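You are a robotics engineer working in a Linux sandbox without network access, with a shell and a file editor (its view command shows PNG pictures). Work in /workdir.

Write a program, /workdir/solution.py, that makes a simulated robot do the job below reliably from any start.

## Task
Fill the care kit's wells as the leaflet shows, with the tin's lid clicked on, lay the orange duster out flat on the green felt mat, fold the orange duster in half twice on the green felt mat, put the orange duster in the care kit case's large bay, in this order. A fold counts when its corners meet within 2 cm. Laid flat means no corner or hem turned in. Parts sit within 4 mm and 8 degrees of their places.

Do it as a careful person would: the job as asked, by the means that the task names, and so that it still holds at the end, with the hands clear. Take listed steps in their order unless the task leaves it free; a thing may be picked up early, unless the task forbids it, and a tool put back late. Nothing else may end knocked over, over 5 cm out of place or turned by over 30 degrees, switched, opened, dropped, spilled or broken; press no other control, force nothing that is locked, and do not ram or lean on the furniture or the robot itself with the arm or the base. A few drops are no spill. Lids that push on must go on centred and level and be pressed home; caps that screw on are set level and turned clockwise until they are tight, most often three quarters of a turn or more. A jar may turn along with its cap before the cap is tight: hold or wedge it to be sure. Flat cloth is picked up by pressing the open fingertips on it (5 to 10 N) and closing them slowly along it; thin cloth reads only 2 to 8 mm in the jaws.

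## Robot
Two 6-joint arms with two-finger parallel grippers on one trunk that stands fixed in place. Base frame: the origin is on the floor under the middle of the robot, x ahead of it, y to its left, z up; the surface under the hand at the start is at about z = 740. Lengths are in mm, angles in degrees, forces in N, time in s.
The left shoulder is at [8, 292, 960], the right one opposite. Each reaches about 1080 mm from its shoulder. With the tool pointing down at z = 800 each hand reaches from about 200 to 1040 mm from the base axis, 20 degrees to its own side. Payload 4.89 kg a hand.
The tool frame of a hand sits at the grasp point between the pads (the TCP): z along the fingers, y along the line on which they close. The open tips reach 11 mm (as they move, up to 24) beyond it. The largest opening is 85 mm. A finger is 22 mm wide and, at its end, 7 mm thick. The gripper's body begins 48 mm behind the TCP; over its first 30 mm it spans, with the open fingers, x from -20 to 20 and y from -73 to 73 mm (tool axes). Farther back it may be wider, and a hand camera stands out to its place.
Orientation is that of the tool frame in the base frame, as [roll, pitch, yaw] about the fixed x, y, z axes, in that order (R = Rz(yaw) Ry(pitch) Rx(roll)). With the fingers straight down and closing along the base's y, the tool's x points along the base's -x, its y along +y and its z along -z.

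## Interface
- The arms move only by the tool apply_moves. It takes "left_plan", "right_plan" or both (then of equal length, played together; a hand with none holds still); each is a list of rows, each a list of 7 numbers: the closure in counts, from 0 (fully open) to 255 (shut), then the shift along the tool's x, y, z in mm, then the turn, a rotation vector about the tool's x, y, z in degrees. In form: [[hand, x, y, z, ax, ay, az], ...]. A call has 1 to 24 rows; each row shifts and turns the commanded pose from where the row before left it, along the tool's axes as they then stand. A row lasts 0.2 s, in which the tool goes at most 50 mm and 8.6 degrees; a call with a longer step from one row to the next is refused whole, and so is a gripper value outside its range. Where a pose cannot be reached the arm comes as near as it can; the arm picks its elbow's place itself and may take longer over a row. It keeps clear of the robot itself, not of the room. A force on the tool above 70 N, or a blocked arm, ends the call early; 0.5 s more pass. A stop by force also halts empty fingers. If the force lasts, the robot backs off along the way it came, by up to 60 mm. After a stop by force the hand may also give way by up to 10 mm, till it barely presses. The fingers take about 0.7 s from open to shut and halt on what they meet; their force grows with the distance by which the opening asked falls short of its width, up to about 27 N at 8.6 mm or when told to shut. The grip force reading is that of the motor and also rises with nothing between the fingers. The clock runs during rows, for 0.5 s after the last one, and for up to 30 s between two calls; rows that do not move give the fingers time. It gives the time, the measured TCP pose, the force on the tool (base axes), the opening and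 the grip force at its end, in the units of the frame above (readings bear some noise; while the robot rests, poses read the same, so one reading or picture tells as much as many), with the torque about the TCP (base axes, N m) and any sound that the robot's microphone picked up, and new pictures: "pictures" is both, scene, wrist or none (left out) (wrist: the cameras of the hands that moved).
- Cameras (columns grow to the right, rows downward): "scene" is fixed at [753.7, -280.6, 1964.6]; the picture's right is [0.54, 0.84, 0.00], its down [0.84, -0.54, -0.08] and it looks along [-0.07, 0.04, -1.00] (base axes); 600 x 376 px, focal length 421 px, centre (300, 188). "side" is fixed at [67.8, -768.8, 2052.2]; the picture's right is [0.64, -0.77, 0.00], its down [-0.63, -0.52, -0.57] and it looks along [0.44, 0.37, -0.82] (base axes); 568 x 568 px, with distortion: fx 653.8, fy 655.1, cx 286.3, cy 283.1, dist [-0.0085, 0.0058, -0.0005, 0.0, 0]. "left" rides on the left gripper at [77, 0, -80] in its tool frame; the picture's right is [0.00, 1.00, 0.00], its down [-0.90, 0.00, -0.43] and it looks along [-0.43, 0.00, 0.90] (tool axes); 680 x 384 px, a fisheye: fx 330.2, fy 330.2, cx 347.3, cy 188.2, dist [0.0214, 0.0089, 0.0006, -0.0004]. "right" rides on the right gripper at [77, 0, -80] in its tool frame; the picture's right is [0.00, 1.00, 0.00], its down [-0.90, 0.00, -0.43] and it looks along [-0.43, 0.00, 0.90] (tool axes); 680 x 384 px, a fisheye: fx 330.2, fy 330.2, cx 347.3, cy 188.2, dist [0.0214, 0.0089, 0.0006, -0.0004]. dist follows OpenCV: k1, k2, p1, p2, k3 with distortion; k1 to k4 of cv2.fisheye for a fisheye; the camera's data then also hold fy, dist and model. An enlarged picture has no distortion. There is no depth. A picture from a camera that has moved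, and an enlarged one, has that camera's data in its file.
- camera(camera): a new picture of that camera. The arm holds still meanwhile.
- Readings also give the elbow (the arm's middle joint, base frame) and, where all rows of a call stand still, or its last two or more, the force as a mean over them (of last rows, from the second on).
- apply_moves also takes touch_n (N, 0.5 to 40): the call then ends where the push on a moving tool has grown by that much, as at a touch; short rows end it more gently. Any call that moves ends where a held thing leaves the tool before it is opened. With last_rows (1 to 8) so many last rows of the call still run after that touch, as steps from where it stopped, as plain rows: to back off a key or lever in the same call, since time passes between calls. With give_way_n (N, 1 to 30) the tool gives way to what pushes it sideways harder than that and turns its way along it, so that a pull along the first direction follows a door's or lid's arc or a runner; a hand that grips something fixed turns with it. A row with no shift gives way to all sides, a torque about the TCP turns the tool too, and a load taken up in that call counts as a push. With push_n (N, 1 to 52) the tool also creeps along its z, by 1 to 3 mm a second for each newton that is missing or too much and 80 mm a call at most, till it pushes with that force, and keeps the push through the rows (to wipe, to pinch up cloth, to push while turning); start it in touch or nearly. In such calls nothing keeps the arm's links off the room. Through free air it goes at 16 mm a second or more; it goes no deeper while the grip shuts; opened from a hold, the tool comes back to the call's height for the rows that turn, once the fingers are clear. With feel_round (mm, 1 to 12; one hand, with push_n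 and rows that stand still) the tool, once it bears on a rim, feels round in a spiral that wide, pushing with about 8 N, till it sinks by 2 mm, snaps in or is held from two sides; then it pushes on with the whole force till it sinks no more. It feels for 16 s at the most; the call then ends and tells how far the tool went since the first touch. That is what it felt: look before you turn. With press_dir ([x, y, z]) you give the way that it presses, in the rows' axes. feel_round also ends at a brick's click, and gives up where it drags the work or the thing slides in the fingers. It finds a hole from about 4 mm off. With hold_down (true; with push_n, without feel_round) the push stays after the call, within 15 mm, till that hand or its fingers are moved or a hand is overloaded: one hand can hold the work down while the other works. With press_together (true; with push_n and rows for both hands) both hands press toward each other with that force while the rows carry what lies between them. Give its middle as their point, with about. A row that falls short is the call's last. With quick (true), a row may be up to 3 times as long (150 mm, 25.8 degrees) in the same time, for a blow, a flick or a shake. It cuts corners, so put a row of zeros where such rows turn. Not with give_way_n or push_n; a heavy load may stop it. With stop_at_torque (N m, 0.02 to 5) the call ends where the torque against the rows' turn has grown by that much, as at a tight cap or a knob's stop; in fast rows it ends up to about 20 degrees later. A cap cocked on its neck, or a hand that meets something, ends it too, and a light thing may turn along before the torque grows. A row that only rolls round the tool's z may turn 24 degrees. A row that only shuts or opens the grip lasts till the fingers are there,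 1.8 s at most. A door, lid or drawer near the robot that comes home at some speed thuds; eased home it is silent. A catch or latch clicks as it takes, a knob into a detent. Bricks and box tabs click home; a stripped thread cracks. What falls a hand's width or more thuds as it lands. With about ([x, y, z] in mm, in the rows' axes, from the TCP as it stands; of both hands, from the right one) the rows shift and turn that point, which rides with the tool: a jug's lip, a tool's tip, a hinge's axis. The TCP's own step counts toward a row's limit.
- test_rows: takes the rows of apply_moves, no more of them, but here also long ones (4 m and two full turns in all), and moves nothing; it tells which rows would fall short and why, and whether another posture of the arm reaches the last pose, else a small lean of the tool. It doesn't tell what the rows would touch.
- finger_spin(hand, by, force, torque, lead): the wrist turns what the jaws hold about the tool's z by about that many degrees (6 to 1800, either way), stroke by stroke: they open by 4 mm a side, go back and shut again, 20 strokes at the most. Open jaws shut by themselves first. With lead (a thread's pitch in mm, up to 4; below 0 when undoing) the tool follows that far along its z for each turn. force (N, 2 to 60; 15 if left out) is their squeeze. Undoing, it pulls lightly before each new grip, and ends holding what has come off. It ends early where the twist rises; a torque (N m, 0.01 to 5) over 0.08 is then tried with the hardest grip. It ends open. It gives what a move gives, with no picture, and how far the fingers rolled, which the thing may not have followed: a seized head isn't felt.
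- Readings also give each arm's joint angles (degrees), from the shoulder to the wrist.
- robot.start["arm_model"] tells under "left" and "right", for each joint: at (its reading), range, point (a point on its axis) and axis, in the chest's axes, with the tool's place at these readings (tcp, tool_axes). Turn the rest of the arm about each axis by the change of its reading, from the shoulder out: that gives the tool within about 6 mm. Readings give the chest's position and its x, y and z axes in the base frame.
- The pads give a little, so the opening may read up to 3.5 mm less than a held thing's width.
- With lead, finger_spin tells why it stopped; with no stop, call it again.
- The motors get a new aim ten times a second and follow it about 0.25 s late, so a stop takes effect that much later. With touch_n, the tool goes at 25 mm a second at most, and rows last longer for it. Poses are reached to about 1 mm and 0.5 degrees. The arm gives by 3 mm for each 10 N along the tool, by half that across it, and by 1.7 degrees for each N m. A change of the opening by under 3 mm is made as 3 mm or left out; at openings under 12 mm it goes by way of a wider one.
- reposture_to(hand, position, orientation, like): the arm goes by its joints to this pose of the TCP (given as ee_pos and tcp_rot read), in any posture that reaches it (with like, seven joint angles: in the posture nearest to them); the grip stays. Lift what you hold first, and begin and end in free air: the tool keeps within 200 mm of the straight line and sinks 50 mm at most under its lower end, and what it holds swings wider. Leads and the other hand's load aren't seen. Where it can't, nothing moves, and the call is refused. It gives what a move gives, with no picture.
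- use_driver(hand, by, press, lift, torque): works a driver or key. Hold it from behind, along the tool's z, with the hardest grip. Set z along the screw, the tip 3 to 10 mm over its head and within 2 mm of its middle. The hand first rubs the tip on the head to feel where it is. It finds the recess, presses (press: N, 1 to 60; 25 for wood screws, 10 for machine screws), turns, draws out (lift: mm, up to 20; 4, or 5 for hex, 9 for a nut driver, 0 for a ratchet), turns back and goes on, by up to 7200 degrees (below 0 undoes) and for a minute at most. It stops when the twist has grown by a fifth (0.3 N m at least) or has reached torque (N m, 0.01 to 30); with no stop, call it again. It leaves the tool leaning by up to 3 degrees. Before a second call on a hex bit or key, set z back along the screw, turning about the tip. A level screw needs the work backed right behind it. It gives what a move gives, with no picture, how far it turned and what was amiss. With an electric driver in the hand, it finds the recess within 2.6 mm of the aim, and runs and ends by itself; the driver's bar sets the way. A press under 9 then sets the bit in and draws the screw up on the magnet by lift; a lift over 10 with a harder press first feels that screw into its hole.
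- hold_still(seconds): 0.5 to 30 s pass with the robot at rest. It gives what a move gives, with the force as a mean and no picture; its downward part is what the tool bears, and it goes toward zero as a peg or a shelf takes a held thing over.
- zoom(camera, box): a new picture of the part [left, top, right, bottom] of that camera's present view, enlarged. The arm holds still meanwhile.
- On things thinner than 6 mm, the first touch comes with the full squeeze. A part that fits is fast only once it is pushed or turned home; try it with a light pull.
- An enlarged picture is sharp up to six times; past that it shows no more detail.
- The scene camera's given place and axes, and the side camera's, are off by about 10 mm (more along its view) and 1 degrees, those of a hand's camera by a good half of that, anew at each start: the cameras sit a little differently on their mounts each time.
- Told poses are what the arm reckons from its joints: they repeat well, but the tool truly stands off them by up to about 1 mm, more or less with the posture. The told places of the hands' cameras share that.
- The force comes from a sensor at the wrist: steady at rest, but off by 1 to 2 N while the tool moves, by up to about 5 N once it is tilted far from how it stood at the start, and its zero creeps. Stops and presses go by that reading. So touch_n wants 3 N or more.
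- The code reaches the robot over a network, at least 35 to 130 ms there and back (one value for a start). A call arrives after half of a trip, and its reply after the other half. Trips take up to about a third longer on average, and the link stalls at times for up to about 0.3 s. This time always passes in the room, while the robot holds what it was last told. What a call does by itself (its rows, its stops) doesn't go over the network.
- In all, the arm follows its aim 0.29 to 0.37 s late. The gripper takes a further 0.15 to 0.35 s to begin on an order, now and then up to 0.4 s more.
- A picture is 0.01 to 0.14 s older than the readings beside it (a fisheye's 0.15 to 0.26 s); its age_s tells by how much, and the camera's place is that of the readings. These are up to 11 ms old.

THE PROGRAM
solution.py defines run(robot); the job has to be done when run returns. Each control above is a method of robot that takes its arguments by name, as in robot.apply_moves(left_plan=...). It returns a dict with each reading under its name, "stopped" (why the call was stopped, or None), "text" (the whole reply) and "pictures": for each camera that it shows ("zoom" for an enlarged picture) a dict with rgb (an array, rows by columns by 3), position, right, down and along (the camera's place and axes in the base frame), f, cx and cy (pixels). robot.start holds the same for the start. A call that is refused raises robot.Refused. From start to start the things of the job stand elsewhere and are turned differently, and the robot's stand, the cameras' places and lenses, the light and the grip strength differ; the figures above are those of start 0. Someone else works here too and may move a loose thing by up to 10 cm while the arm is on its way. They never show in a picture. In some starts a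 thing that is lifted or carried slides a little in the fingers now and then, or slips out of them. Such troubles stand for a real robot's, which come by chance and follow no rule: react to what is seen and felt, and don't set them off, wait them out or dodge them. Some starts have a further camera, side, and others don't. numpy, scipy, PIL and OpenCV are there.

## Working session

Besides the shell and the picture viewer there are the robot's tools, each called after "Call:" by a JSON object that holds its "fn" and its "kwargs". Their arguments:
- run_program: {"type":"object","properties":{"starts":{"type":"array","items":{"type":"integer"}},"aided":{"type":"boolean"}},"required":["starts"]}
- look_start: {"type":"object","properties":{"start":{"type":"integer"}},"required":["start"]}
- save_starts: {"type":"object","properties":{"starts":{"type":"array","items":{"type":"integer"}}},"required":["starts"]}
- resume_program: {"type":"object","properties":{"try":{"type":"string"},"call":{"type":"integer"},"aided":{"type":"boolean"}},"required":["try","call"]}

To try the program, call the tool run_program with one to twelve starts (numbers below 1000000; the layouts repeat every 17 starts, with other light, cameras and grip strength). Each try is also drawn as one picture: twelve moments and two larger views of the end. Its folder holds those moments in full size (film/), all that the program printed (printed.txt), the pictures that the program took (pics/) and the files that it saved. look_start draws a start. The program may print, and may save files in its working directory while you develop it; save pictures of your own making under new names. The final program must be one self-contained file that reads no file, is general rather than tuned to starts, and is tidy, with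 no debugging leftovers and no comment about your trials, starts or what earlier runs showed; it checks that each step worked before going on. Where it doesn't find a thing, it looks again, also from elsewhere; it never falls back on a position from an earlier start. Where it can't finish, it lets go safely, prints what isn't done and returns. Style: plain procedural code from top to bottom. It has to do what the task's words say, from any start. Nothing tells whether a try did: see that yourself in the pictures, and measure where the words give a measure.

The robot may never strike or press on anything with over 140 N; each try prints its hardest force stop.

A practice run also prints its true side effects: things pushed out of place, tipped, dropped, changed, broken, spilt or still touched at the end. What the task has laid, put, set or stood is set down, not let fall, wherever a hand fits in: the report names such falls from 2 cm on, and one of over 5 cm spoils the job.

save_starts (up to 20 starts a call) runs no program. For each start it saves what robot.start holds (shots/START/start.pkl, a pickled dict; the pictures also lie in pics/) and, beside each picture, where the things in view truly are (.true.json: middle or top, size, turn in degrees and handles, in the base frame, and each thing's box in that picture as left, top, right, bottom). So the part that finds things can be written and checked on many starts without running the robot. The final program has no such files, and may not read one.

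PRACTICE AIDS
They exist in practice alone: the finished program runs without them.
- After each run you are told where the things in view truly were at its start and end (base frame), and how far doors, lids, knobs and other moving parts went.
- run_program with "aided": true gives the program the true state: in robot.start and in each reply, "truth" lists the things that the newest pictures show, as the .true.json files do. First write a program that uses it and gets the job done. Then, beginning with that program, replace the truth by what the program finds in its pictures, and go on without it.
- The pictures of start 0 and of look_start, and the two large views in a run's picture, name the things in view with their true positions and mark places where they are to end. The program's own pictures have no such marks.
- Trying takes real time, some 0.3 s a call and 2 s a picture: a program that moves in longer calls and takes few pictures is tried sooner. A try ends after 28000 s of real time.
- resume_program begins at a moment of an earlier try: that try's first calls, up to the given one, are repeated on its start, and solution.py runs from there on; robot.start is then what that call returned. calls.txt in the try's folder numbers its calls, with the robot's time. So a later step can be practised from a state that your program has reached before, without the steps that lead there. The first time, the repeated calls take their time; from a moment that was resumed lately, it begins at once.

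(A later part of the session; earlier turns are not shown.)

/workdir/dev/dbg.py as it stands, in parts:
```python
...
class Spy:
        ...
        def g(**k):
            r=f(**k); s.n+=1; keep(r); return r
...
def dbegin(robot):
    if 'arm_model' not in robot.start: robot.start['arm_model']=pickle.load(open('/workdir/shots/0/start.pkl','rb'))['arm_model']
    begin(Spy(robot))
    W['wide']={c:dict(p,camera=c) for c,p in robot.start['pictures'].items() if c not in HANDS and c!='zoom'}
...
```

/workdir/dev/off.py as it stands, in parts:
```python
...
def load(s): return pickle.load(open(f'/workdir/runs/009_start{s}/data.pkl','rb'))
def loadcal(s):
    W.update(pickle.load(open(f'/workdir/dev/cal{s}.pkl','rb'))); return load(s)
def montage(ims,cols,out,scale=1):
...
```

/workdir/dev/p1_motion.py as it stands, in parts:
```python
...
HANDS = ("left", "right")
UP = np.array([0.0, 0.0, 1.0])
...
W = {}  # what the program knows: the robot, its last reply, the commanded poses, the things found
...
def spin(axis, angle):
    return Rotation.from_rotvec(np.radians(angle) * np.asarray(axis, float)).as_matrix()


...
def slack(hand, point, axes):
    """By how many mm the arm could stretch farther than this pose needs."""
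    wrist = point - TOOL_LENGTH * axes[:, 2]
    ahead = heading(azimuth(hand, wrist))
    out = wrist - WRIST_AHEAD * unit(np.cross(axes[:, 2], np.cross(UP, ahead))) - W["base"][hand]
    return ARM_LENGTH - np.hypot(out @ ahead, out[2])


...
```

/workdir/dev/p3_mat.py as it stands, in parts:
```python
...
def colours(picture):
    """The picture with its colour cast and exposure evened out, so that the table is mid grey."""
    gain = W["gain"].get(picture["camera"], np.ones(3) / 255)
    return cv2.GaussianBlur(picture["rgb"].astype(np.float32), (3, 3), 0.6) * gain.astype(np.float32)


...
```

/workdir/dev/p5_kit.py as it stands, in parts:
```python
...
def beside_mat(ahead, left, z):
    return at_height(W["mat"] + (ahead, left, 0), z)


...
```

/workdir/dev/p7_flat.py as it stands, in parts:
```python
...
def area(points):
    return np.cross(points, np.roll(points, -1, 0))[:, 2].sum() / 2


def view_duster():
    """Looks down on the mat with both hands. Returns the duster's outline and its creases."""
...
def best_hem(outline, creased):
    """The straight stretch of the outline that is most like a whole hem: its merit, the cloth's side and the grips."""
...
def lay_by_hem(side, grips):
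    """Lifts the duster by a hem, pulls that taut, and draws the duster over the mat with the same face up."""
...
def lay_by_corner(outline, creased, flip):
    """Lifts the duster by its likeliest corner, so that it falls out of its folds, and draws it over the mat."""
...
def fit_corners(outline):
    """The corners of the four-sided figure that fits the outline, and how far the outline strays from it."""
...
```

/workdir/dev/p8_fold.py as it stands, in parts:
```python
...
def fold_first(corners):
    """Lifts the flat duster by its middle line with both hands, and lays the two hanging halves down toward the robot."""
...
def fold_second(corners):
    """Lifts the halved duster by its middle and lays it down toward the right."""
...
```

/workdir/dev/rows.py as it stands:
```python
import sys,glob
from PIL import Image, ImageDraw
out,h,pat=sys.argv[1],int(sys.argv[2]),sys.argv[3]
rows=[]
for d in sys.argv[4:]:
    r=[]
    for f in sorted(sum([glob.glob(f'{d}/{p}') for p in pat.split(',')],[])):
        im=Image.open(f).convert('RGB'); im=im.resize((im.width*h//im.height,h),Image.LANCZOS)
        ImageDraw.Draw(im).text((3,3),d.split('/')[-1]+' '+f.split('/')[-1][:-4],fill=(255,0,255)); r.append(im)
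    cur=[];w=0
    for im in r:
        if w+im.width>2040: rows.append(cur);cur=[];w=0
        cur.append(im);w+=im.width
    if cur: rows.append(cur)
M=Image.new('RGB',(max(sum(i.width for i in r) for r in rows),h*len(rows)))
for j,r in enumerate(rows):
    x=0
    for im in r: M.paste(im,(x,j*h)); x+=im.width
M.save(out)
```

```bash
cd /workdir; cat > dev/mock.py <<'E'
exec(open('/workdir/dev/off.py').read())
import os; os.makedirs('/tmp/mock',exist_ok=True); os.chdir('/tmp/mock')
exec(open('/workdir/dev/dbg.py').read())
class Mock:
    Refused=RuntimeError
    def __init__(s,start,pics):
        s.start=start; s.r={k:v for k,v in start.items() if k!='pictures'}; s.pics=pics; s.n=0; s.worst={}; s.r['clock']=0
    def apply_moves(s,**k):
        for h in HANDS:
            rows=k.get(h+'_plan')
            if rows is None: continue
            assert 1<=len(rows)<=24
            p=np.array(s.r[h+'_ee_pos'],float); R=Rotation.from_euler('xyz',s.r[h+'_tcp_rot'],degrees=True).as_matrix()
            for row in rows:
                lim=3 if k.get('quick') else 1
                assert 0<=row[0]<=255 and np.linalg.norm(row[1:4])<=50*lim and np.linalg.norm(row[4:])<=8.6*lim,row
                p=p+R@row[1:4]; R=R@Rotation.from_rotvec(row[4:],degrees=True).as_matrix()
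                sl=slack(h,p,R)
                if sl<3: print('REACH',h,(p-W['mat']).round(),round(sl))
            s.r[h+'_ee_pos']=p; s.r[h+'_tcp_rot']=Rotation.from_matrix(R).as_euler('xyz',degrees=True)
            s.r[h+'_finger_gap']=max(2.0,float(np.interp(row[0],[0,40,80,120,160,200,241,255],[85,72.4,58.4,45.2,32.4,18.5,4,0])))
        s.r['clock']+=0.2*len(rows)+0.5; s.r['stopped']=None; s.r['text']=''
        return dict(s.r)
    def camera(s,camera): return dict(s.r,pictures={camera:s.pics[camera]})
def mock(n=2):
    D,T,start=loadcal(n); keepW={k:W[k] for k in('mount','gain','mat','case','mat place')}
    dbegin(Mock(start,{h:[d for d in D if d['camera']==h and d['tag']=='cal'][0] for h in HANDS})); W.update(keepW); W['truth']=T
def square(c,yaw,hx=130,hy=130):
    k=c+np.array([(hx,hy,0),(-hx,hy,0),(-hx,-hy,0),(hx,-hy,0)])@spin(UP,yaw).T
    return k,np.vstack([np.linspace(a,b,int(np.linalg.norm(a-b)/3),endpoint=False) for a,b in zip(k,np.roll(k,-1,0))])
E
cat > /tmp/a.py <<'E'
exec(open('/workdir/dev/mock.py').read())
for n in (4,13,2):
    mock(n); print(n,W['mat'])
    t=time.time(); o,c=view_duster(); print(len(o),area(o),c.mean(),time.time()-t, fit_corners(o)[1], best_hem(o,c)[:2])
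    lay_by_corner(o,c,True); lay_by_corner(o,c,False)
    for yaw in (0,30,80):
        k,o=square(beside_mat(-40,20,745),yaw); c=np.zeros(len(o))
        t=time.time(); m,side,g=best_hem(o,c); print(yaw,m,side,g['left'][1],time.time()-t,fit_corners(o)[1])
        lay_by_hem(side,g); lay_by_hem(-side,g)
    k,o=square(beside_mat(-40,20,745),3); fold_first(k)
    k,o=square(beside_mat(-100,20,745),3,65); fold_second(k)
E
python3 /tmp/a.py 2>&1 | tail -80
```

```text
4 [ 869.5 -178.7  742. ]
218 13232.394040658673 0.37653285 0.641573429107666 21.95925582323735 (-9, None)
Traceback (most recent call last):
  File "/tmp/a.py", line 5, in <module>
    lay_by_corner(o,c,True); lay_by_corner(o,c,False)
    ~~~~~~~~~~~~~^^^^^^^^^^
  File "<string>", line 135, in lay_by_corner
  File "<string>", line 30, in park
  File "<string>", line 200, in go
  File "<string>", line 192, in move
  File "<string>", line 188, in glide
  File "<string>", line 154, in play
  File "<string>", line 14, in g
  File "<string>", line 22, in apply_moves
TypeError: object of type 'NoneType' has no len()
```

```bash
cd /workdir; sed -i "s/s.r\['clock'\]+=0.2\*len(rows)+0.5/s.r['clock']+=1/" dev/mock.py; python3 /tmp/a.py 2>&1 | tail -70
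```

```text
4 [ 869.5 -178.7  742. ]
218 13232.394040658673 0.37653285 0.6483879089355469 21.95925582323735 (-9, None)
0 2.4925089179548157 -1 -0.0 0.018338680267333984 2.9506732096076177e-05
REACH left [69. 94. 14.] 0
REACH left [69. 94. 14.] 0
30 2.4925089179548148 1 -60.00000000000002 0.016272306442260742 0.00022849259496764336
80 2.492508917954815 -1 80.0 0.017520666122436523 0.0005889244905515583
13 [869.6 -29.2 742. ]
364 14039.87518305673 0.3176478 0.6009187698364258 34.06582055083173 (-9, None)
0 2.4925089179548157 -1 -0.0 0.02297377586364746 2.9942067544498957e-05
30 2.492508917954815 1 -60.000000000000036 0.016846656799316406 0.00024897910720042885
80 2.492508917954815 1 80.0 0.026050329208374023 0.0005555497173262255
2 [ 719.8 -129.2  742. ]
363 14528.567179344385 0.5168476 0.5729496479034424 43.50972517623322 (-9, None)
0 2.4925089179548157 -1 -0.0 0.014921426773071289 2.2400992363556403e-05
30 2.4925089179548143 1 -60.00000000000002 0.014864921569824219 0.00022285120275118648
80 2.492508917954815 -1 80.0 0.021646499633789062 0.0006085536713485561
```

Call:
{"fn": "run_program", "kwargs": {"starts": [0,1,4,6,10,13,15,16], "aided": true}}

```text
start 0: the program ran to its end; ended at 167 s after 96 calls; force stops 0; side effects: none; picture: runs/017_start0/film.png
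truly, at the start (base frame, mm): care kit case middle [669.0, -566.0, 753.0], turned -158.0 degrees; beeswax tin middle [591.0, 77.0, 755.0], turned -142.0 degrees; buffing brush middle [717.0, 266.0, 755.0], turned 78.0 degrees; leather oil bottle middle [770.0, 163.0, 778.0], turned 174.0 degrees; leather dye bottle middle [726.0, 36.0, 774.0], turned 170.0 degrees; wool dauber middle [523.0, 41.0, 766.0], turned -99.0 degrees; edge slicker middle [587.0, 217.0, 754.0], turned 8.0 degrees; suede eraser middle [699.0, 134.0, 757.0], turned -40.0 degrees; beeswax tin lid middle [600.0, 359.0, 744.0], turned -20.0 degrees; orange duster middle [583.0, -67.0, 758.0], its own corners [[502.0, 25.0, 749.0], [565.0, -72.0, 744.0], [556.0, -124.0, 743.0], [638.0, 12.0, 742.0]], 27% lying open; green felt mat top [720.0, -180.0, 742.0], turned -90.0 degrees; care kit case's large bay top [698.0, -639.0, 746.0], turned -158.0 degrees; kit leaflet middle [909.0, 240.0, 873.0], turned -90.0 degrees
truly, at the end (base frame, mm): care kit case middle [669.0, -566.0, 753.0], turned -158.0 degrees; beeswax tin middle [591.0, 77.0, 755.0], turned -142.0 degrees; buffing brush middle [717.0, 266.0, 755.0], turned 78.0 degrees; leather oil bottle middle [770.0, 163.0, 778.0], turned 174.0 degrees; leather dye bottle middle [726.0, 36.0, 774.0], turned 170.0 degrees; wool dauber middle [523.0, 41.0, 766.0], turned -99.0 degrees; edge slicker middle [587.0, 217.0, 754.0], turned 8.0 degrees; suede eraser middle [699.0, 134.0, 757.0], turned -40.0 degrees; beeswax tin lid middle [600.0, 359.0, 744.0], turned -20.0 degrees; orange duster middle [642.0, -168.0, 750.0], its own corners [[513.0, -55.0, 741.0], [593.0, -235.0, 749.0], [739.0, -276.0, 747.0], [747.0, -35.0, 743.0]], 65%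 lying open; green felt mat top [720.0, -180.0, 742.0], turned -90.0 degrees; care kit case's large bay top [698.0, -639.0, 746.0], turned -158.0 degrees

start 1: the program ran to its end; ended at 74 s after 40 calls; force stops 0; side effects: none; picture: runs/017_start1/film.png
truly, at the start (base frame, mm): care kit case middle [504.0, -375.0, 753.0], turned -80.0 degrees; beeswax tin middle [352.0, 307.0, 755.0], turned 73.0 degrees; buffing brush middle [552.0, 398.0, 755.0], turned 89.0 degrees; leather oil bottle middle [423.0, 470.0, 778.0], turned 130.0 degrees; leather dye bottle middle [456.0, 396.0, 774.0], turned 175.0 degrees; wool dauber middle [551.0, 510.0, 766.0], turned 27.0 degrees; edge slicker middle [428.0, 300.0, 754.0], turned -105.0 degrees; suede eraser middle [517.0, 286.0, 757.0], turned -114.0 degrees; beeswax tin lid middle [389.0, 397.0, 744.0], turned -103.0 degrees; orange duster middle [450.0, 80.0, 762.0], its own corners [[369.0, 92.0, 751.0], [445.0, 73.0, 742.0], [427.0, 10.0, 743.0], [480.0, 162.0, 743.0]], 22% lying open; green felt mat top [520.0, 20.0, 742.0], turned -90.0 degrees; care kit case's large bay top [581.0, -361.0, 746.0], turned -80.0 degrees; kit leaflet middle [709.0, 440.0, 873.0], turned -90.0 degrees
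truly, at the end (base frame, mm): care kit case middle [504.0, -375.0, 753.0], turned -80.0 degrees; beeswax tin middle [352.0, 307.0, 755.0], turned 73.0 degrees; buffing brush middle [552.0, 398.0, 755.0], turned 89.0 degrees; leather oil bottle middle [423.0, 470.0, 778.0], turned 130.0 degrees; leather dye bottle middle [456.0, 396.0, 774.0], turned 175.0 degrees; wool dauber middle [551.0, 510.0, 766.0], turned 27.0 degrees; edge slicker middle [428.0, 300.0, 754.0], turned -105.0 degrees; suede eraser middle [517.0, 286.0, 757.0], turned -114.0 degrees; beeswax tin lid middle [389.0, 397.0, 744.0], turned -103.0 degrees; orange duster middle [575.0, -52.0, 756.0], its own corners [[581.0, -21.0, 743.0], [480.0, 30.0, 747.0], [592.0, 1.0, 760.0], [578.0, -81.0, 743.0]], 20% lying open; green felt mat top [520.0, 20.0, 742.0], turned -90.0 degrees; care kit case's large bay top [581.0, -361.0, 746.0], turned -80.0 degrees

start 4: the program ran to its end; ended at 208 s after 102 calls; force stops 0; side effects: none; picture: runs/017_start4/film.png
truly, at the start (base frame, mm): care kit case middle [861.0, -544.0, 754.0], turned -34.0 degrees; beeswax tin middle [845.0, 374.0, 755.0], turned 59.0 degrees; buffing brush middle [828.0, 99.0, 755.0], turned 3.0 degrees; leather oil bottle middle [765.0, 154.0, 778.0], turned 20.0 degrees; leather dye bottle middle [876.0, 154.0, 774.0], turned 122.0 degrees; wool dauber middle [672.0, 220.0, 766.0], turned 26.0 degrees; edge slicker middle [881.0, 244.0, 754.0], turned 7.0 degrees; suede eraser middle [745.0, 81.0, 757.0], turned -107.0 degrees; beeswax tin lid middle [759.0, 12.0, 746.0], turned -176.0 degrees; orange duster middle [750.0, -48.0, 762.0], its own corners [[671.0, -22.0, 752.0], [739.0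, -65.0, 743.0], [728.0, -96.0, 743.0], [782.0, 31.0, 749.0]], 21% lying open; green felt mat top [870.0, -180.0, 742.0], turned -90.0 degrees; care kit case's large bay top [905.0, -479.0, 748.0], turned -34.0 degrees
truly, at the end (base frame, mm): care kit case middle [861.0, -544.0, 754.0], turned -34.0 degrees; beeswax tin middle [845.0, 374.0, 755.0], turned 59.0 degrees; buffing brush middle [828.0, 99.0, 755.0], turned 3.0 degrees; leather oil bottle middle [765.0, 154.0, 778.0], turned 20.0 degrees; leather dye bottle middle [876.0, 154.0, 774.0], turned 122.0 degrees; wool dauber middle [672.0, 220.0, 766.0], turned 26.0 degrees; edge slicker middle [881.0, 244.0, 754.0], turned 7.0 degrees; suede eraser middle [745.0, 82.0, 757.0], turned -107.0 degrees; beeswax tin lid middle [711.0, 55.0, 744.0], turned 90.0 degrees; orange duster middle [798.0, -138.0, 750.0], its own corners [[657.0, -31.0, 741.0], [927.0, -53.0, 743.0], [923.0, -248.0, 745.0], [682.0, -243.0, 743.0]], 64% lying open; green felt mat top [870.0, -180.0, 742.0], turned -90.0 degrees; care kit case's large bay top [905.0, -479.0, 748.0], turned -34.0 degrees; kit leaflet middle [1052.0, 235.0, 873.0], turned -94.0 degrees

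start 6: the program ran to its end; ended at 183 s after 83 calls; force stops 0; side effects: none; picture: runs/017_start6/film.png
truly, at the start (base frame, mm): care kit case middle [666.0, -409.0, 753.0], turned 151.0 degrees; beeswax tin middle [493.0, 214.0, 755.0], turned -152.0 degrees; buffing brush middle [574.0, 486.0, 755.0], turned -136.0 degrees; leather oil bottle middle [526.0, 390.0, 778.0], turned 140.0 degrees; leather dye bottle middle [719.0, 200.0, 774.0], turned -83.0 degrees; wool dauber middle [680.0, 492.0, 766.0], turned 30.0 degrees; edge slicker middle [624.0, 395.0, 754.0], turned 4.0 degrees; suede eraser middle [689.0, 282.0, 757.0], turned 60.0 degrees; beeswax tin lid middle [616.0, 201.0, 744.0], turned 155.0 degrees; orange duster middle [554.0, 57.0, 760.0], its own corners [[465.0, 90.0, 750.0], [535.0, 50.0, 743.0], [570.0, -26.0, 755.0], [595.0, 135.0, 743.0]], 28% lying open; green felt mat top [670.0, -30.0, 742.0], turned -90.0 degrees; care kit case's large bay top [629.0, -478.0, 746.0], turned 151.0 degrees; kit leaflet middle [857.0, 382.0, 873.0], turned -90.0 degrees
truly, at the end (base frame, mm): care kit case middle [666.0, -409.0, 753.0], turned 151.0 degrees; beeswax tin middle [493.0, 214.0, 755.0], turned -152.0 degrees; buffing brush middle [574.0, 486.0, 755.0], turned -136.0 degrees; leather oil bottle middle [526.0, 390.0, 778.0], turned 140.0 degrees; leather dye bottle middle [719.0, 200.0, 774.0], turned -83.0 degrees; wool dauber middle [680.0, 492.0, 766.0], turned 30.0 degrees; edge slicker middle [624.0, 395.0, 754.0], turned 4.0 degrees; suede eraser middle [689.0, 282.0, 757.0], turned 60.0 degrees; beeswax tin lid middle [616.0, 201.0, 744.0], turned 155.0 degrees; orange duster middle [588.0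, -59.0, 747.0], its own corners [[519.0, -56.0, 745.0], [427.0, 24.0, 736.0], [527.0, -62.0, 743.0], [740.0, -126.0, 772.0]], 49% lying open; green felt mat top [670.0, -30.0, 742.0], turned -90.0 degrees; care kit case's large bay top [629.0, -478.0, 746.0], turned 151.0 degrees; kit leaflet middle [857.0, 382.0, 873.0], turned -90.0 degrees

start 10: the program ran to its end; ended at 243 s after 106 calls; force stops 0; side effects: none; picture: runs/017_start10/film.png
truly, at the start (base frame, mm): care kit case middle [774.0, -441.0, 754.0], turned -133.0 degrees; beeswax tin middle [638.0, 117.0, 755.0], turned -140.0 degrees; buffing brush middle [638.0, 256.0, 755.0], turned -159.0 degrees; leather oil bottle middle [751.0, 167.0, 778.0], turned -119.0 degrees; leather dye bottle middle [588.0, 321.0, 774.0], turned 49.0 degrees; wool dauber middle [782.0, 95.0, 766.0], turned 107.0 degrees; edge slicker middle [774.0, 376.0, 754.0], turned 168.0 degrees; suede eraser middle [781.0, 250.0, 757.0], turned -100.0 degrees; beeswax tin lid middle [663.0, 368.0, 744.0], turned 63.0 degrees; orange duster middle [706.0, -17.0, 761.0], its own corners [[618.0, 4.0, 760.0], [690.0, -18.0, 743.0], [696.0, -79.0, 743.0], [722.0, 78.0, 741.0]], 25% lying open; green felt mat top [770.0, -130.0, 742.0], turned -90.0 degrees; care kit case's large bay top [831.0, -494.0, 747.0], turned -133.0 degrees
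truly, at the end (base frame, mm): care kit case middle [774.0, -441.0, 754.0], turned -133.0 degrees; beeswax tin middle [638.0, 117.0, 755.0], turned -140.0 degrees; buffing brush middle [638.0, 256.0, 755.0], turned -159.0 degrees; leather oil bottle middle [751.0, 167.0, 778.0], turned -119.0 degrees; leather dye bottle middle [588.0, 321.0, 774.0], turned 49.0 degrees; wool dauber middle [782.0, 95.0, 766.0], turned 107.0 degrees; edge slicker middle [774.0, 376.0, 754.0], turned 168.0 degrees; suede eraser middle [781.0, 250.0, 757.0], turned -100.0 degrees; beeswax tin lid middle [663.0, 368.0, 744.0], turned 63.0 degrees; orange duster middle [718.0, -165.0, 747.0], its own corners [[705.0, -217.0, 745.0], [795.0, -129.0, 768.0], [601.0, -142.0, 763.0], [582.0, -100.0, 747.0]], 43% lying open; green felt mat top [770.0, -130.0, 742.0], turned -90.0 degrees; care kit case's large bay top [831.0, -494.0, 747.0], turned -133.0 degrees; kit leaflet middle [956.0, 290.0, 873.0], turned -90.0 degrees

start 13: the program ran to its end; ended at 220 s after 93 calls; force stops 0; side effects: none; picture: runs/017_start13/film.png
truly, at the start (base frame, mm): care kit case middle [843.0, -383.0, 754.0], turned 20.0 degrees; beeswax tin middle [727.0, 279.0, 755.0], turned 151.0 degrees; buffing brush middle [857.0, 396.0, 755.0], turned 149.0 degrees; leather oil bottle middle [690.0, 203.0, 778.0], turned -13.0 degrees; leather dye bottle middle [815.0, 241.0, 774.0], turned 90.0 degrees; wool dauber middle [790.0, 185.0, 766.0], turned -78.0 degrees; edge slicker middle [906.0, 493.0, 754.0], turned -60.0 degrees; suede eraser middle [814.0, 291.0, 757.0], turned 92.0 degrees; beeswax tin lid middle [898.0, 227.0, 744.0], turned 34.0 degrees; orange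 duster middle [783.0, 46.0, 762.0], its own corners [[700.0, 33.0, 757.0], [771.0, 43.0, 743.0], [772.0, -19.0, 752.0], [765.0, 151.0, 743.0]], 27% lying open; green felt mat top [870.0, -30.0, 742.0], turned -90.0 degrees; care kit case's large bay top [815.0, -309.0, 748.0], turned 20.0 degrees
truly, at the end (base frame, mm): care kit case middle [843.0, -383.0, 754.0], turned 20.0 degrees; beeswax tin middle [727.0, 279.0, 755.0], turned 151.0 degrees; buffing brush middle [857.0, 396.0, 755.0], turned 149.0 degrees; leather oil bottle middle [690.0, 203.0, 778.0], turned -13.0 degrees; leather dye bottle middle [815.0, 241.0, 774.0], turned 90.0 degrees; wool dauber middle [790.0, 185.0, 766.0], turned -78.0 degrees; edge slicker middle [906.0, 493.0, 754.0], turned -60.0 degrees; suede eraser middle [814.0, 291.0, 757.0], turned 92.0 degrees; beeswax tin lid middle [898.0, 227.0, 744.0], turned 34.0 degrees; orange duster middle [784.0, -63.0, 746.0], its own corners [[611.0, -68.0, 708.0], [713.0, -40.0, 743.0], [956.0, -158.0, 747.0], [757.0, 9.0, 755.0]], 44% lying open; green felt mat top [870.0, -30.0, 742.0], turned -90.0 degrees; care kit case's large bay top [815.0, -309.0, 748.0], turned 20.0 degrees

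start 15: the program ran to its end; ended at 218 s after 116 calls; force stops 0; side effects: none; picture: runs/017_start15/film.png
truly, at the start (base frame, mm): care kit case middle [698.0, -498.0, 753.0], turned 117.0 degrees; beeswax tin middle [508.0, 172.0, 755.0], turned -174.0 degrees; buffing brush middle [660.0, 405.0, 755.0], turned 83.0 degrees; leather oil bottle middle [520.0, 404.0, 778.0], turned -174.0 degrees; leather dye bottle middle [614.0, 195.0, 774.0], turned 48.0 degrees; wool dauber middle [530.0, 262.0, 766.0], turned 85.0 degrees; edge slicker middle [603.0, 313.0, 754.0], turned 149.0 degrees; suede eraser middle [699.0, 251.0, 757.0], turned -108.0 degrees; beeswax tin lid middle [516.0, 339.0, 744.0], turned 100.0 degrees; orange duster middle [606.0, 31.0, 761.0], its own corners [[530.0, 92.0, 761.0], [591.0, 42.0, 745.0], [572.0, -38.0, 747.0], [675.0, 114.0, 745.0]], 29% lying open; green felt mat top [670.0, -80.0, 742.0], turned -90.0 degrees; care kit case's large bay top [628.0, -534.0, 746.0], turned 117.0 degrees; kit leaflet middle [859.0, 340.0, 873.0], turned -90.0 degrees
truly, at the end (base frame, mm): care kit case middle [698.0, -498.0, 753.0], turned 117.0 degrees; beeswax tin middle [508.0, 172.0, 755.0], turned -174.0 degrees; buffing brush middle [660.0, 405.0, 755.0], turned 83.0 degrees; leather oil bottle middle [520.0, 404.0, 778.0], turned -174.0 degrees; leather dye bottle middle [614.0, 195.0, 774.0], turned 48.0 degrees; wool dauber middle [530.0, 262.0, 766.0], turned 85.0 degrees; edge slicker middle [603.0, 313.0, 754.0], turned 149.0 degrees; suede eraser middle [699.0, 251.0, 757.0], turned -108.0 degrees; beeswax tin lid middle [516.0, 339.0, 744.0], turned 100.0 degrees; orange duster middle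 [620.0, -54.0, 746.0], its own corners [[490.0, -148.0, 746.0], [484.0, 73.0, 749.0], [714.0, 10.0, 743.0], [735.0, -157.0, 743.0]], 80% lying open; green felt mat top [670.0, -80.0, 742.0], turned -90.0 degrees; care kit case's large bay top [628.0, -534.0, 746.0], turned 117.0 degrees; kit leaflet middle [859.0, 340.0, 873.0], turned -90.0 degrees

start 16: the program ran to its end; ended at 228 s after 99 calls; force stops 0; side effects: none; picture: runs/017_start16/film.png
truly, at the start (base frame, mm): care kit case middle [715.0, -436.0, 754.0], turned -79.0 degrees; beeswax tin middle [549.0, 55.0, 755.0], turned 4.0 degrees; buffing brush middle [745.0, 121.0, 755.0], turned 77.0 degrees; leather oil bottle middle [682.0, 360.0, 778.0], turned 82.0 degrees; leather dye bottle middle [552.0, 231.0, 774.0], turned 37.0 degrees; wool dauber middle [649.0, 291.0, 766.0], turned -104.0 degrees; edge slicker middle [679.0, 217.0, 754.0], turned -165.0 degrees; suede eraser middle [580.0, 288.0, 757.0], turned 73.0 degrees; beeswax tin lid middle [675.0, 134.0, 744.0], turned -95.0 degrees; orange duster middle [620.0, -73.0, 761.0], its own corners [[534.0, -46.0, 756.0], [600.0, -82.0, 743.0], [592.0, -131.0, 743.0], [677.0, 17.0, 741.0]], 25% lying open; green felt mat top [720.0, -180.0, 742.0], turned -90.0 degrees; care kit case's large bay top [791.0, -421.0, 747.0], turned -79.0 degrees; kit leaflet middle [909.0, 240.0, 873.0], turned -90.0 degrees
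truly, at the end (base frame, mm): care kit case middle [715.0, -436.0, 754.0], turned -79.0 degrees; beeswax tin middle [549.0, 55.0, 755.0], turned 4.0 degrees; buffing brush middle [745.0, 121.0, 755.0], turned 77.0 degrees; leather oil bottle middle [682.0, 360.0, 778.0], turned 82.0 degrees; leather dye bottle middle [552.0, 231.0, 774.0], turned 37.0 degrees; wool dauber middle [649.0, 291.0, 766.0], turned -104.0 degrees; edge slicker middle [679.0, 217.0, 754.0], turned -165.0 degrees; suede eraser middle [580.0, 288.0, 757.0], turned 73.0 degrees; beeswax tin lid middle [675.0, 134.0, 744.0], turned -95.0 degrees; orange duster middle [725.0, -248.0, 751.0], its own corners [[686.0, -178.0, 743.0], [798.0, -282.0, 778.0], [726.0, -139.0, 743.0], [565.0, -237.0, 746.0]], 36% lying open; green felt mat top [720.0, -180.0, 742.0], turned -90.0 degrees; care kit case's large bay top [791.0, -421.0, 747.0], turned -79.0 degrees; kit leaflet middle [909.0, 240.0, 873.0], turned -90.0 degrees
```

```bash
cd /workdir; python3 dev/rows.py pics/a.png 270 'd*top.png' runs/017_start{0,4,6,10,13,15,16}; for s in 0 1 15; do echo == $s; cut -c1-150 runs/017_start$s/log.txt | sed 's/| gap/g/' | grep -v "^   cloth"; done
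```

```text
== 0
[62/35 #27] flat? 0.09 [ 90.5  54.2  67.  139.4] 26.23 |  g 85.2 85.2
[62/35 #27] hem -9 None None |  g 85.2 85.2
[62/35 #27] corner right True 0.19 |  g 85.2 85.2
[94/46 #31] pinch ('right', [-180.0, 122.0, 28.0], 0) |  g 85.2 7.5
[162/57 #34] drawn |  g 85.2 4.8
[193/65 #40] flat? 0.13 [175.4  44.8 115.1 101.5] 18.73 |  g 85.2 84.8
[193/65 #40] hem -9 None None |  g 85.2 84.8
[193/65 #40] corner right False 0.35 |  g 85.2 84.8
[233/80 #45] pinch ('right', [-105.0, -75.0, 26.0], 0) |  g 85.2 3.2
[298/95 #49] drawn |  g 85.2 2.9
[313/102 #55] flat? 0.41 [ 67.9 197.9 384.8 200.2] 26.91 |  g 85.2 84.8
[313/102 #55] hem 0.82 1 21 |  g 85.2 84.8
[338/111 #59] pinch ('left', [-169.0, 46.0, 25.0], 1) ('right', [-126.0, -70.0, 26.0], 0) |  g 3.2 1.2
[361/117 #63] stretch 1 124.32 151.71 | stopped in row 7 (right hand): the force on the to g 2.9 1.2
[381/122 #65] laid 1 |  g 2.9 1.2
[396/129 #72] flat? 0.66 [174.5 226.6 219.5 235.2] 24.3 |  g 85.2 85.2
[396/129 #72] hem 0.38 -1 97 |  g 85.2 85.2
[407/138 #76] pinch ('right', [-67.0, 44.0, 180.0], 0) ('left', [-146.0, 105.0, 151.0], 0) |  g 0.0 0.0
[417/143 #81] flat? 0.65 [172.7 225.2 219.  237.2] 24.68 |  g 85.2 85.2
[417/143 #81] hem 1.05 -1 105 |  g 85.2 85.2
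[427/152 #85] pinch ('right', [-72.0, 23.0, 196.0], 1) ('left', [-126.0, 101.0, 172.0], 1) |  g 0.0 0.0
[436/157 #90] flat? 0.65 [174.6 224.1 218.2 237.2] 24.06 |  g 84.8 84.8
[436/157 #90] hem 1.08 -1 105 |  g 84.8 84.8
[447/165 #94] pinch ('right', [-70.0, 25.0, 195.0], 1) ('left', [-128.0, 103.0, 170.0], 1) |  g 0.0 0.0
UNFINISHED the duster doesn't come to lie flat
== 1
[52/31 #21] flat? 0.11 [ 121.7  121.2 3185.7 3042.5] 3050.03 |  g 85.1 85.1
[52/31 #21] hem -9 None None |  g 85.1 85.1
[52/31 #21] corner right True 0.42 |  g 85.1 85.1
[113/48 #25] pinch ('right', [-51.0, 41.0, 28.0], 0) |  g 85.1 5.6
[196/61 #28] drawn |  g 85.1 2.9
UNFINISHED the duster isn't found
== 15
[56/31 #21] flat? 0.09 [ 55.5 163.1  22.3 147.1] 14.63 |  g 85.2 85.2
[56/31 #21] hem -9 None None |  g 85.2 85.2
[56/31 #21] corner right False 0.59 |  g 85.2 85.2
[106/50 #26] pinch ('right', [-63.0, 34.0, 26.0], 0) |  g 85.2 4.0
[171/65 #30] drawn |  g 85.2 2.4
[190/73 #36] flat? 0.43 [372.8 237.1 255.1 127.5] 67.26 |  g 85.2 85.2
[190/73 #36] hem 0.93 -1 -89 |  g 85.2 85.2
[216/84 #40] pinch ('right', [-105.0, -101.0, 26.0], 2) ('left', [17.0, -99.0, 26.0], 1) |  g 10.0 1.9
[251/90 #44] stretch -1 121.61 126.98 | stopped in row 4 (left hand): the force on the too g 9.6 1.9
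[277/96 #46] laid -1 |  g 9.6 1.9
[297/106 #53] flat? 0.96 [276.6 266.6 222.5 237.2] 79.19 |  g 84.8 84.8
[297/106 #53] hem 1.83 1 0 |  g 84.8 84.8
[319/115 #57] pinch ('left', [-171.0, 102.0, 26.0], 0) ('right', [-174.0, -50.0, 25.0], 0) |  g 8.4 4.3
[341/121 #61] stretch 1 152.43 151.81 | stopped in row 3 (left hand): the force on the too g 1.9 1.9
[364/127 #63] laid 1 |  g 1.9 1.9
[382/135 #70] flat? 0.85 [192.2 269.4 224.3 267. ] 30.76 |  g 84.8 84.8
[382/135 #70] hem 1.67 -1 2 |  g 84.8 84.8
[402/144 #74] pinch ('right', [68.0, -37.0, 25.0], 0) ('left', [62.0, 95.0, 27.0], 0) |  g 0.8 1.9
[421/150 #78] stretch -1 132.74 150.44 | stopped in row 5 (left hand): the force on the too g 0.8 1.9
[445/156 #80] laid -1 |  g 0.8 1.9
[464/164 #87] flat? 0.94 [284.3 278.5 208.8 250.9] 34.11 |  g 85.2 84.8
[464/164 #87] hem 1.67 1 2 |  g 85.2 84.8
[483/174 #91] pinch ('left', [-178.0, 93.0, 26.0], 1) ('right', [-174.0, -59.0, 25.0], 0) |  g 9.6 3.6
[505/180 #95] stretch 1 151.74 167.91 | stopped in row 5 (left hand): the force on the too g 9.2 1.9
[522/185 #97] laid 1 |  g 9.2 1.9
[538/193 #104] flat? 0.87 [275.  239.8 263.6 201.2] 20.44 |  g 84.8 84.8
[538/193 #104] hem 0.53 -1 1 |  g 84.8 84.8
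[556/202 #108] pinch ('right', [63.0, -57.0, 26.0], 0) ('left', [63.0, 68.0, 26.0], 1) |  g 7.6 5.5
[579/208 #112] stretch -1 124.1 139.44 | stopped in row 6 (right hand): the force on the to g 7.9 1.9
[606/215 #114] laid -1 |  g 7.9 1.9
UNFINISHED the duster doesn't come to lie flat
```

View /workdir/pics/a.png

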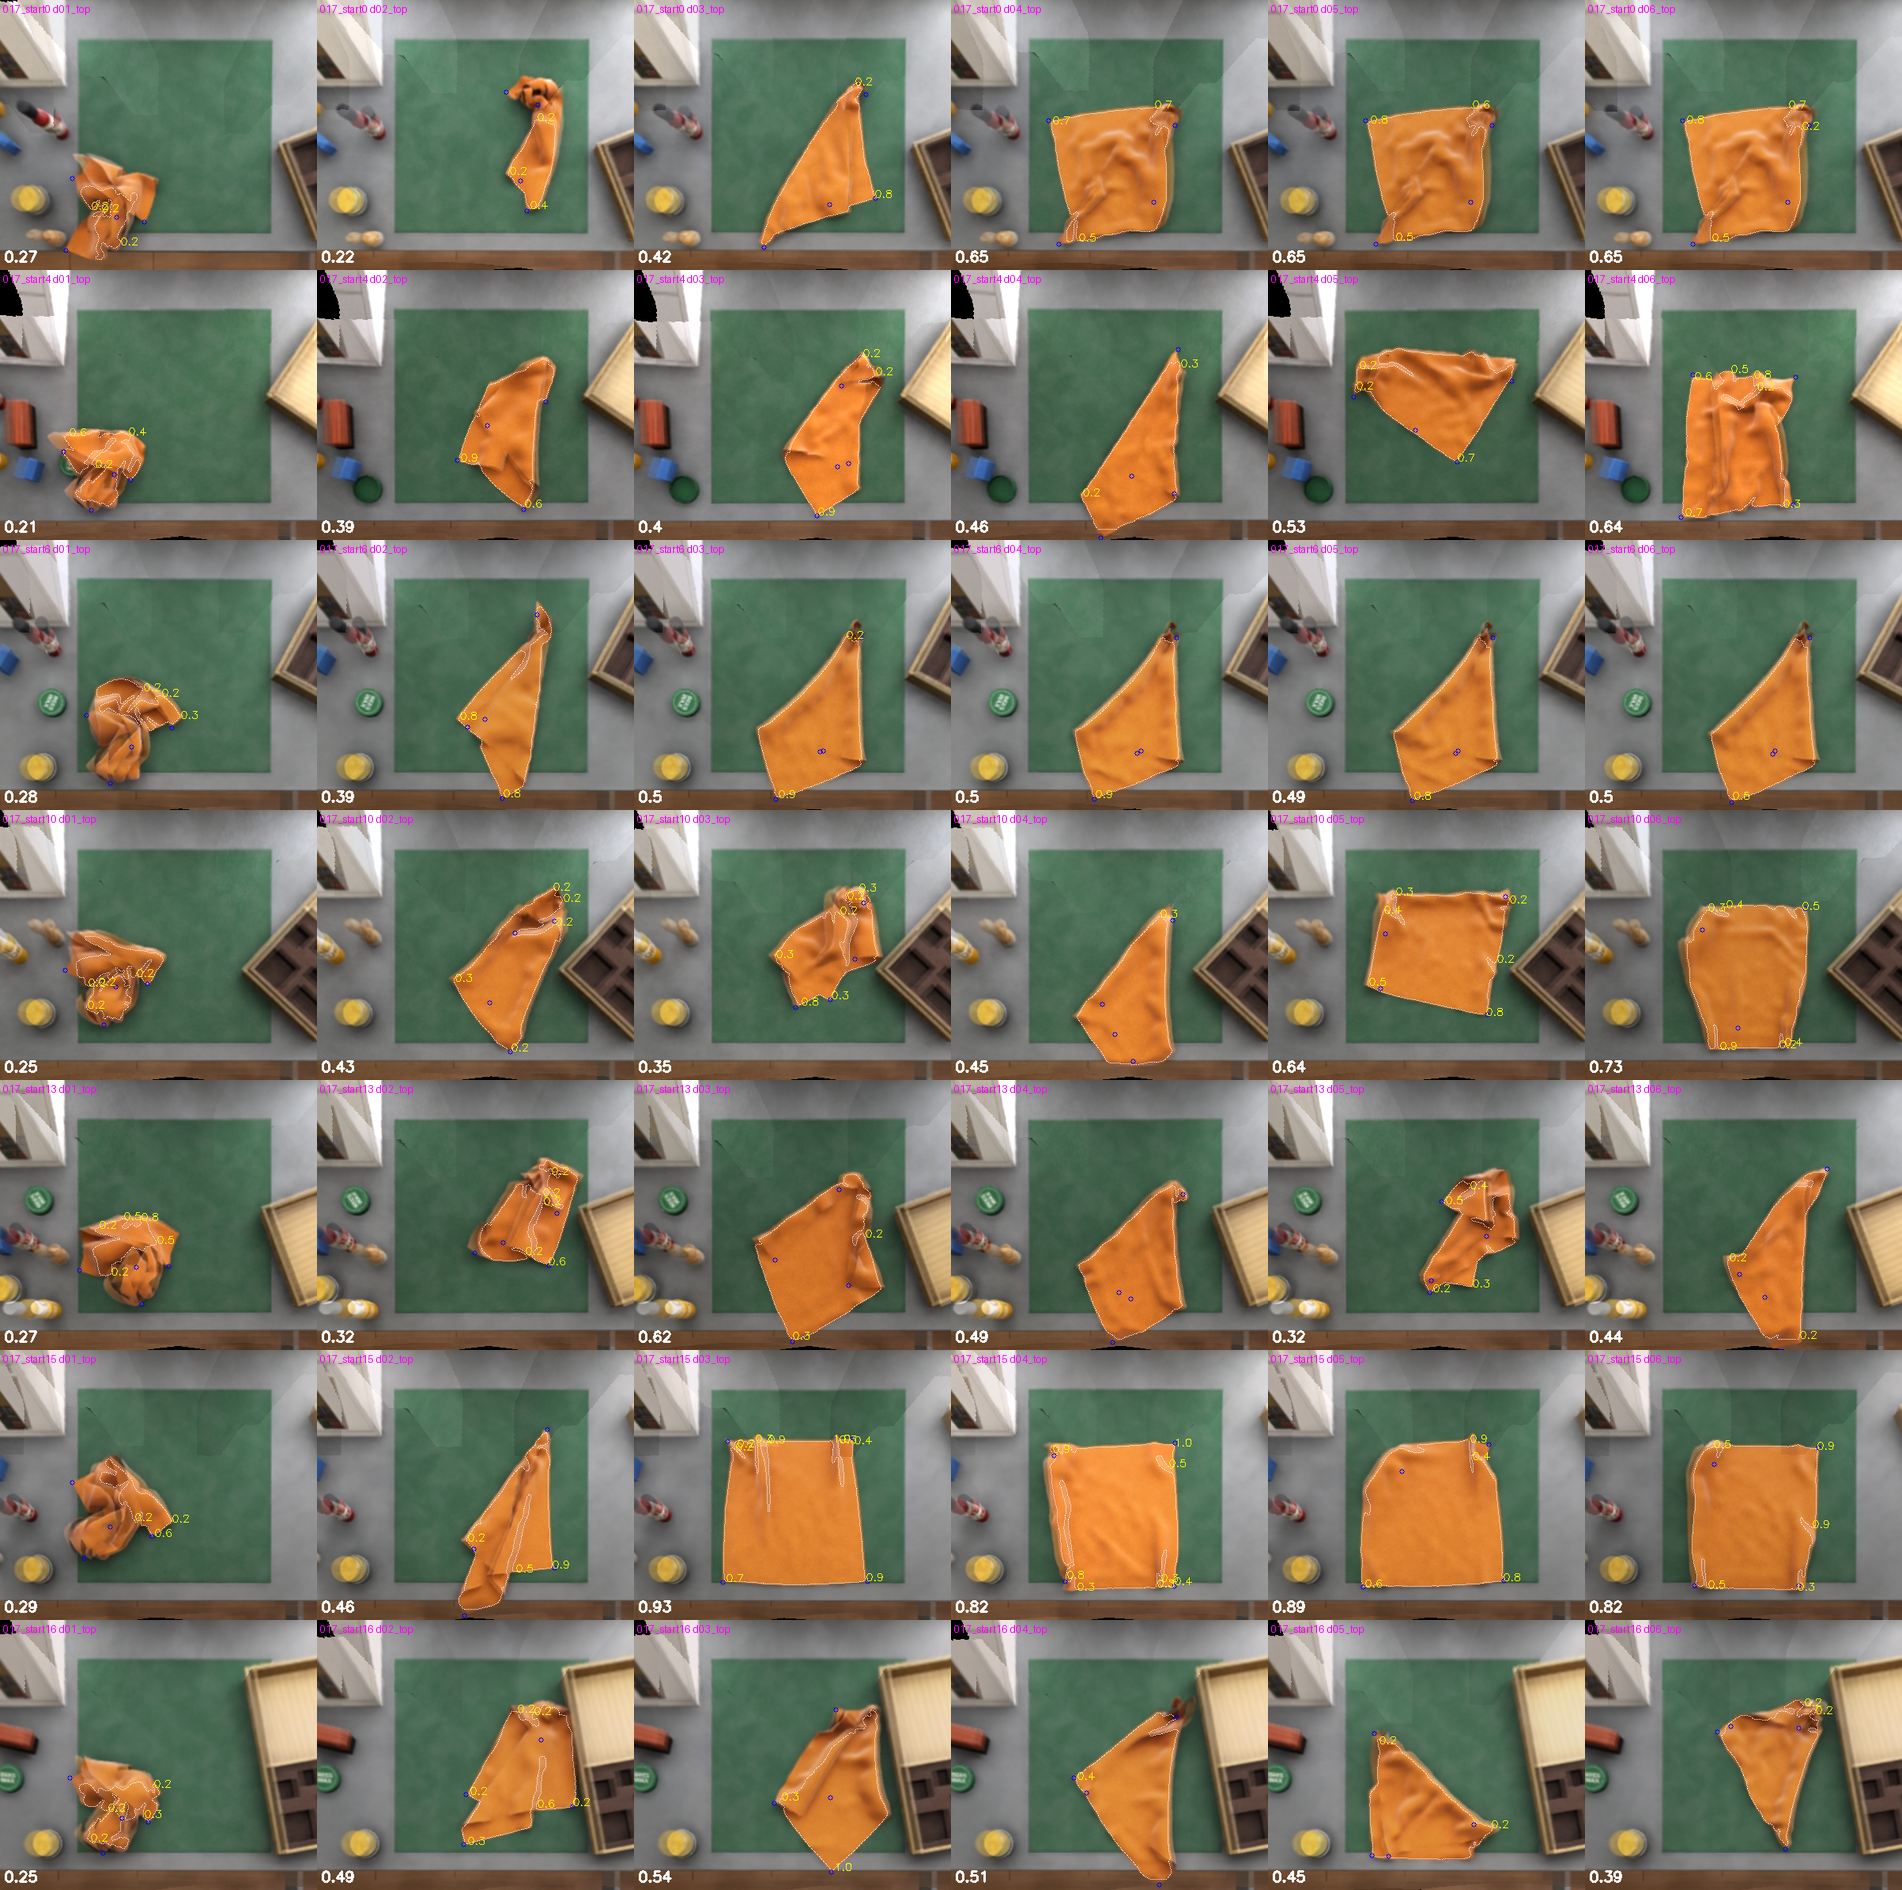

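```bash
cd /workdir; for s in 4 6 10 13 16; do echo == $s; grep -E "corner|pinch|stretch" runs/017_start$s/log.txt | sed -E 's/^\[[^]]*\] //; s/\| stopped[^|]*\|?//; s/\|  \| gap/g/; s/[(),]//g' | cut -c1-100| paste -sd';' | cut -c1-900; done
cat > /tmp/a.py <<'E'
exec(open('/workdir/dev/off.py').read())
ims=[]
for s,k in ((0,0),(0,3),(15,3),(16,3),(13,4),(10,2)):
    v=pickle.load(open(f'runs/017_start{s}/views.pkl','rb'))[k]; W.update(v['W'])
    p=v['pictures'][1]; rgb=colours(p); tot=rgb.sum(-1)+0.15
    red=(rgb[...,0]-rgb[...,1])/tot
    ims+=[p['rgb'][:,100:600],(cv2.applyColorMap(np.clip((red+0.1)*640,0,255).astype(np.uint8),cv2.COLORMAP_JET)[...,::-1])[:,100:600]]
montage(ims,4,'a.png',0.9)
E
python3 /tmp/a.py
```

```text
== 4
corner right False 0.57 g 85.3 85.3;pinch 'right' [-71.0 173.0 26.0] 0 g 85.3 2.4;corner right True 0.88 g 85.3 85.3;pinch 'right' [-86.0 34.0 25.0] 0 g 85.3 2.0;corner right False 0.94 g 85.3 84.8;pinch 'right' [-176.0 -25.0 25.0] 0 g 85.3 2.4;pinch 'right' [-5.0 -42.0 25.0] 1 'left' [-134.0 41.0 26.0] 0 g 2.4 2.0;stretch -1 153.55 159.0  gap 2.4 2.0;pinch 'left' [5.0 108.0 26.0] 12 'right' [-66.0 10.0 25.0] 0 g 6.9 1.5;stretch 1 121.55 113.32  gap 2.0 2.0;pinch 'right' [-13.0 86.0 133.0] 2 'left' [-159.0 131.0 128.0] 0  gap 0.0 0.0
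== 6
corner right False 0.29 g 85.1 85.1;pinch 'right' [-70.0 21.0 26.0] 0 g 85.1 8.5;corner right True 0.77 g 85.1 84.8;pinch 'right' [-79.0 31.0 26.0] 0 g 85.1 2.0;corner right False 0.94 g 85.1 84.8;pinch 'right' [-203.0 43.0 23.0] 0 g 85.1 0.0;corner right True 0.87 g 85.1 84.8;pinch 'right' [-202.0 45.0 23.0] 0 g 85.1 0.0;corner right False 0.81 g 85.1 85.1;pinch 'right' [-205.0 42.0 23.0] 1 g 85.1 0.0;corner right True 0.53 g 85.1 85.1;pinch 'right' [-206.0 39.0 23.0] 0 g 85.1 0.7
== 10
corner right False 0.19 g 85.2 85.2;pinch 'right' [-46.0 159.0 25.0] 0 g 85.2 1.9;corner right True 0.35 g 85.2 84.9;pinch 'right' [-73.0 40.0 26.0] 1 g 85.2 4.3;corner right False 0.8 g 85.2 84.9;pinch 'right' [-83.0 4.0 27.0] 0 g 85.2 5.9;pinch 'right' [9.0 -36.0 26.0] 0 'left' [-98.0 51.0 25.0] 1 g 5.9 8.1;stretch -1 138.5 143.41  gap 2.8 2.5;pinch 'left' [-82.0 88.0 25.0] 2 'right' [-110.0 -31.0 25.0] 1 g 10.8 7.1;stretch 1 122.54 116.82  gap 9.9 1.9;corner right True 0.86 g 85.2 85.2;pinch 'right' [-171.0 57.0 25.0] 0 g 85.2 1.9
== 13
corner right False 0.82 g 85.2 85.2;pinch 'right' [-41.0 68.0 27.0] 0 g 85.2 4.0;corner right True 0.62 g 85.2 84.8;pinch 'right' [-61.0 -98.0 25.0] 0 g 85.2 1.6;corner right False 0.25 g 85.2 84.8;pinch 'right' [-203.0 20.0 24.0] 0 g 85.2 1.6;corner right True 0.13 g 85.2 85.2;pinch 'right' [-104.0 59.0 26.0] 0 g 85.2 3.2;corner right False 0.47 g 85.2 85.2;pinch 'right' [29.0 -35.0 26.0] 0 g 85.2 1.6;pinch 'right' [-178.0 -72.0 140.0] 0 'left' [-56.0 -46.0 129.0] 9  gap 0.0 0.0
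== 16
corner right True 0.34 g 85.1 85.1;pinch 'right' [-88.0 44.0 25.0] 0 g 85.1 3.4;corner right False 0.62 g 85.1 85.1;pinch 'right' [-78.0 -110.0 25.0] 0 g 85.1 1.9;corner right True 0.96 g 85.1 84.7;pinch 'right' [-186.0 -47.0 25.0] 0 g 85.1 1.9;pinch 'left' [-82.0 55.0 26.0] 1 'right' [-184.0 -13.0 25.0] 0 g 2.3 1.5;stretch 1 122.45 137.26  gap 2.3 1.5;corner right True 0.17 g 85.1 84.7;pinch 'right' [-143.0 -59.0 27.0] 0 g 85.1 6.1;corner right False 0.18 g 85.1 85.1;pinch 'right' [55.0 -84.0 25.0] 0 g 85.1 2.3
```

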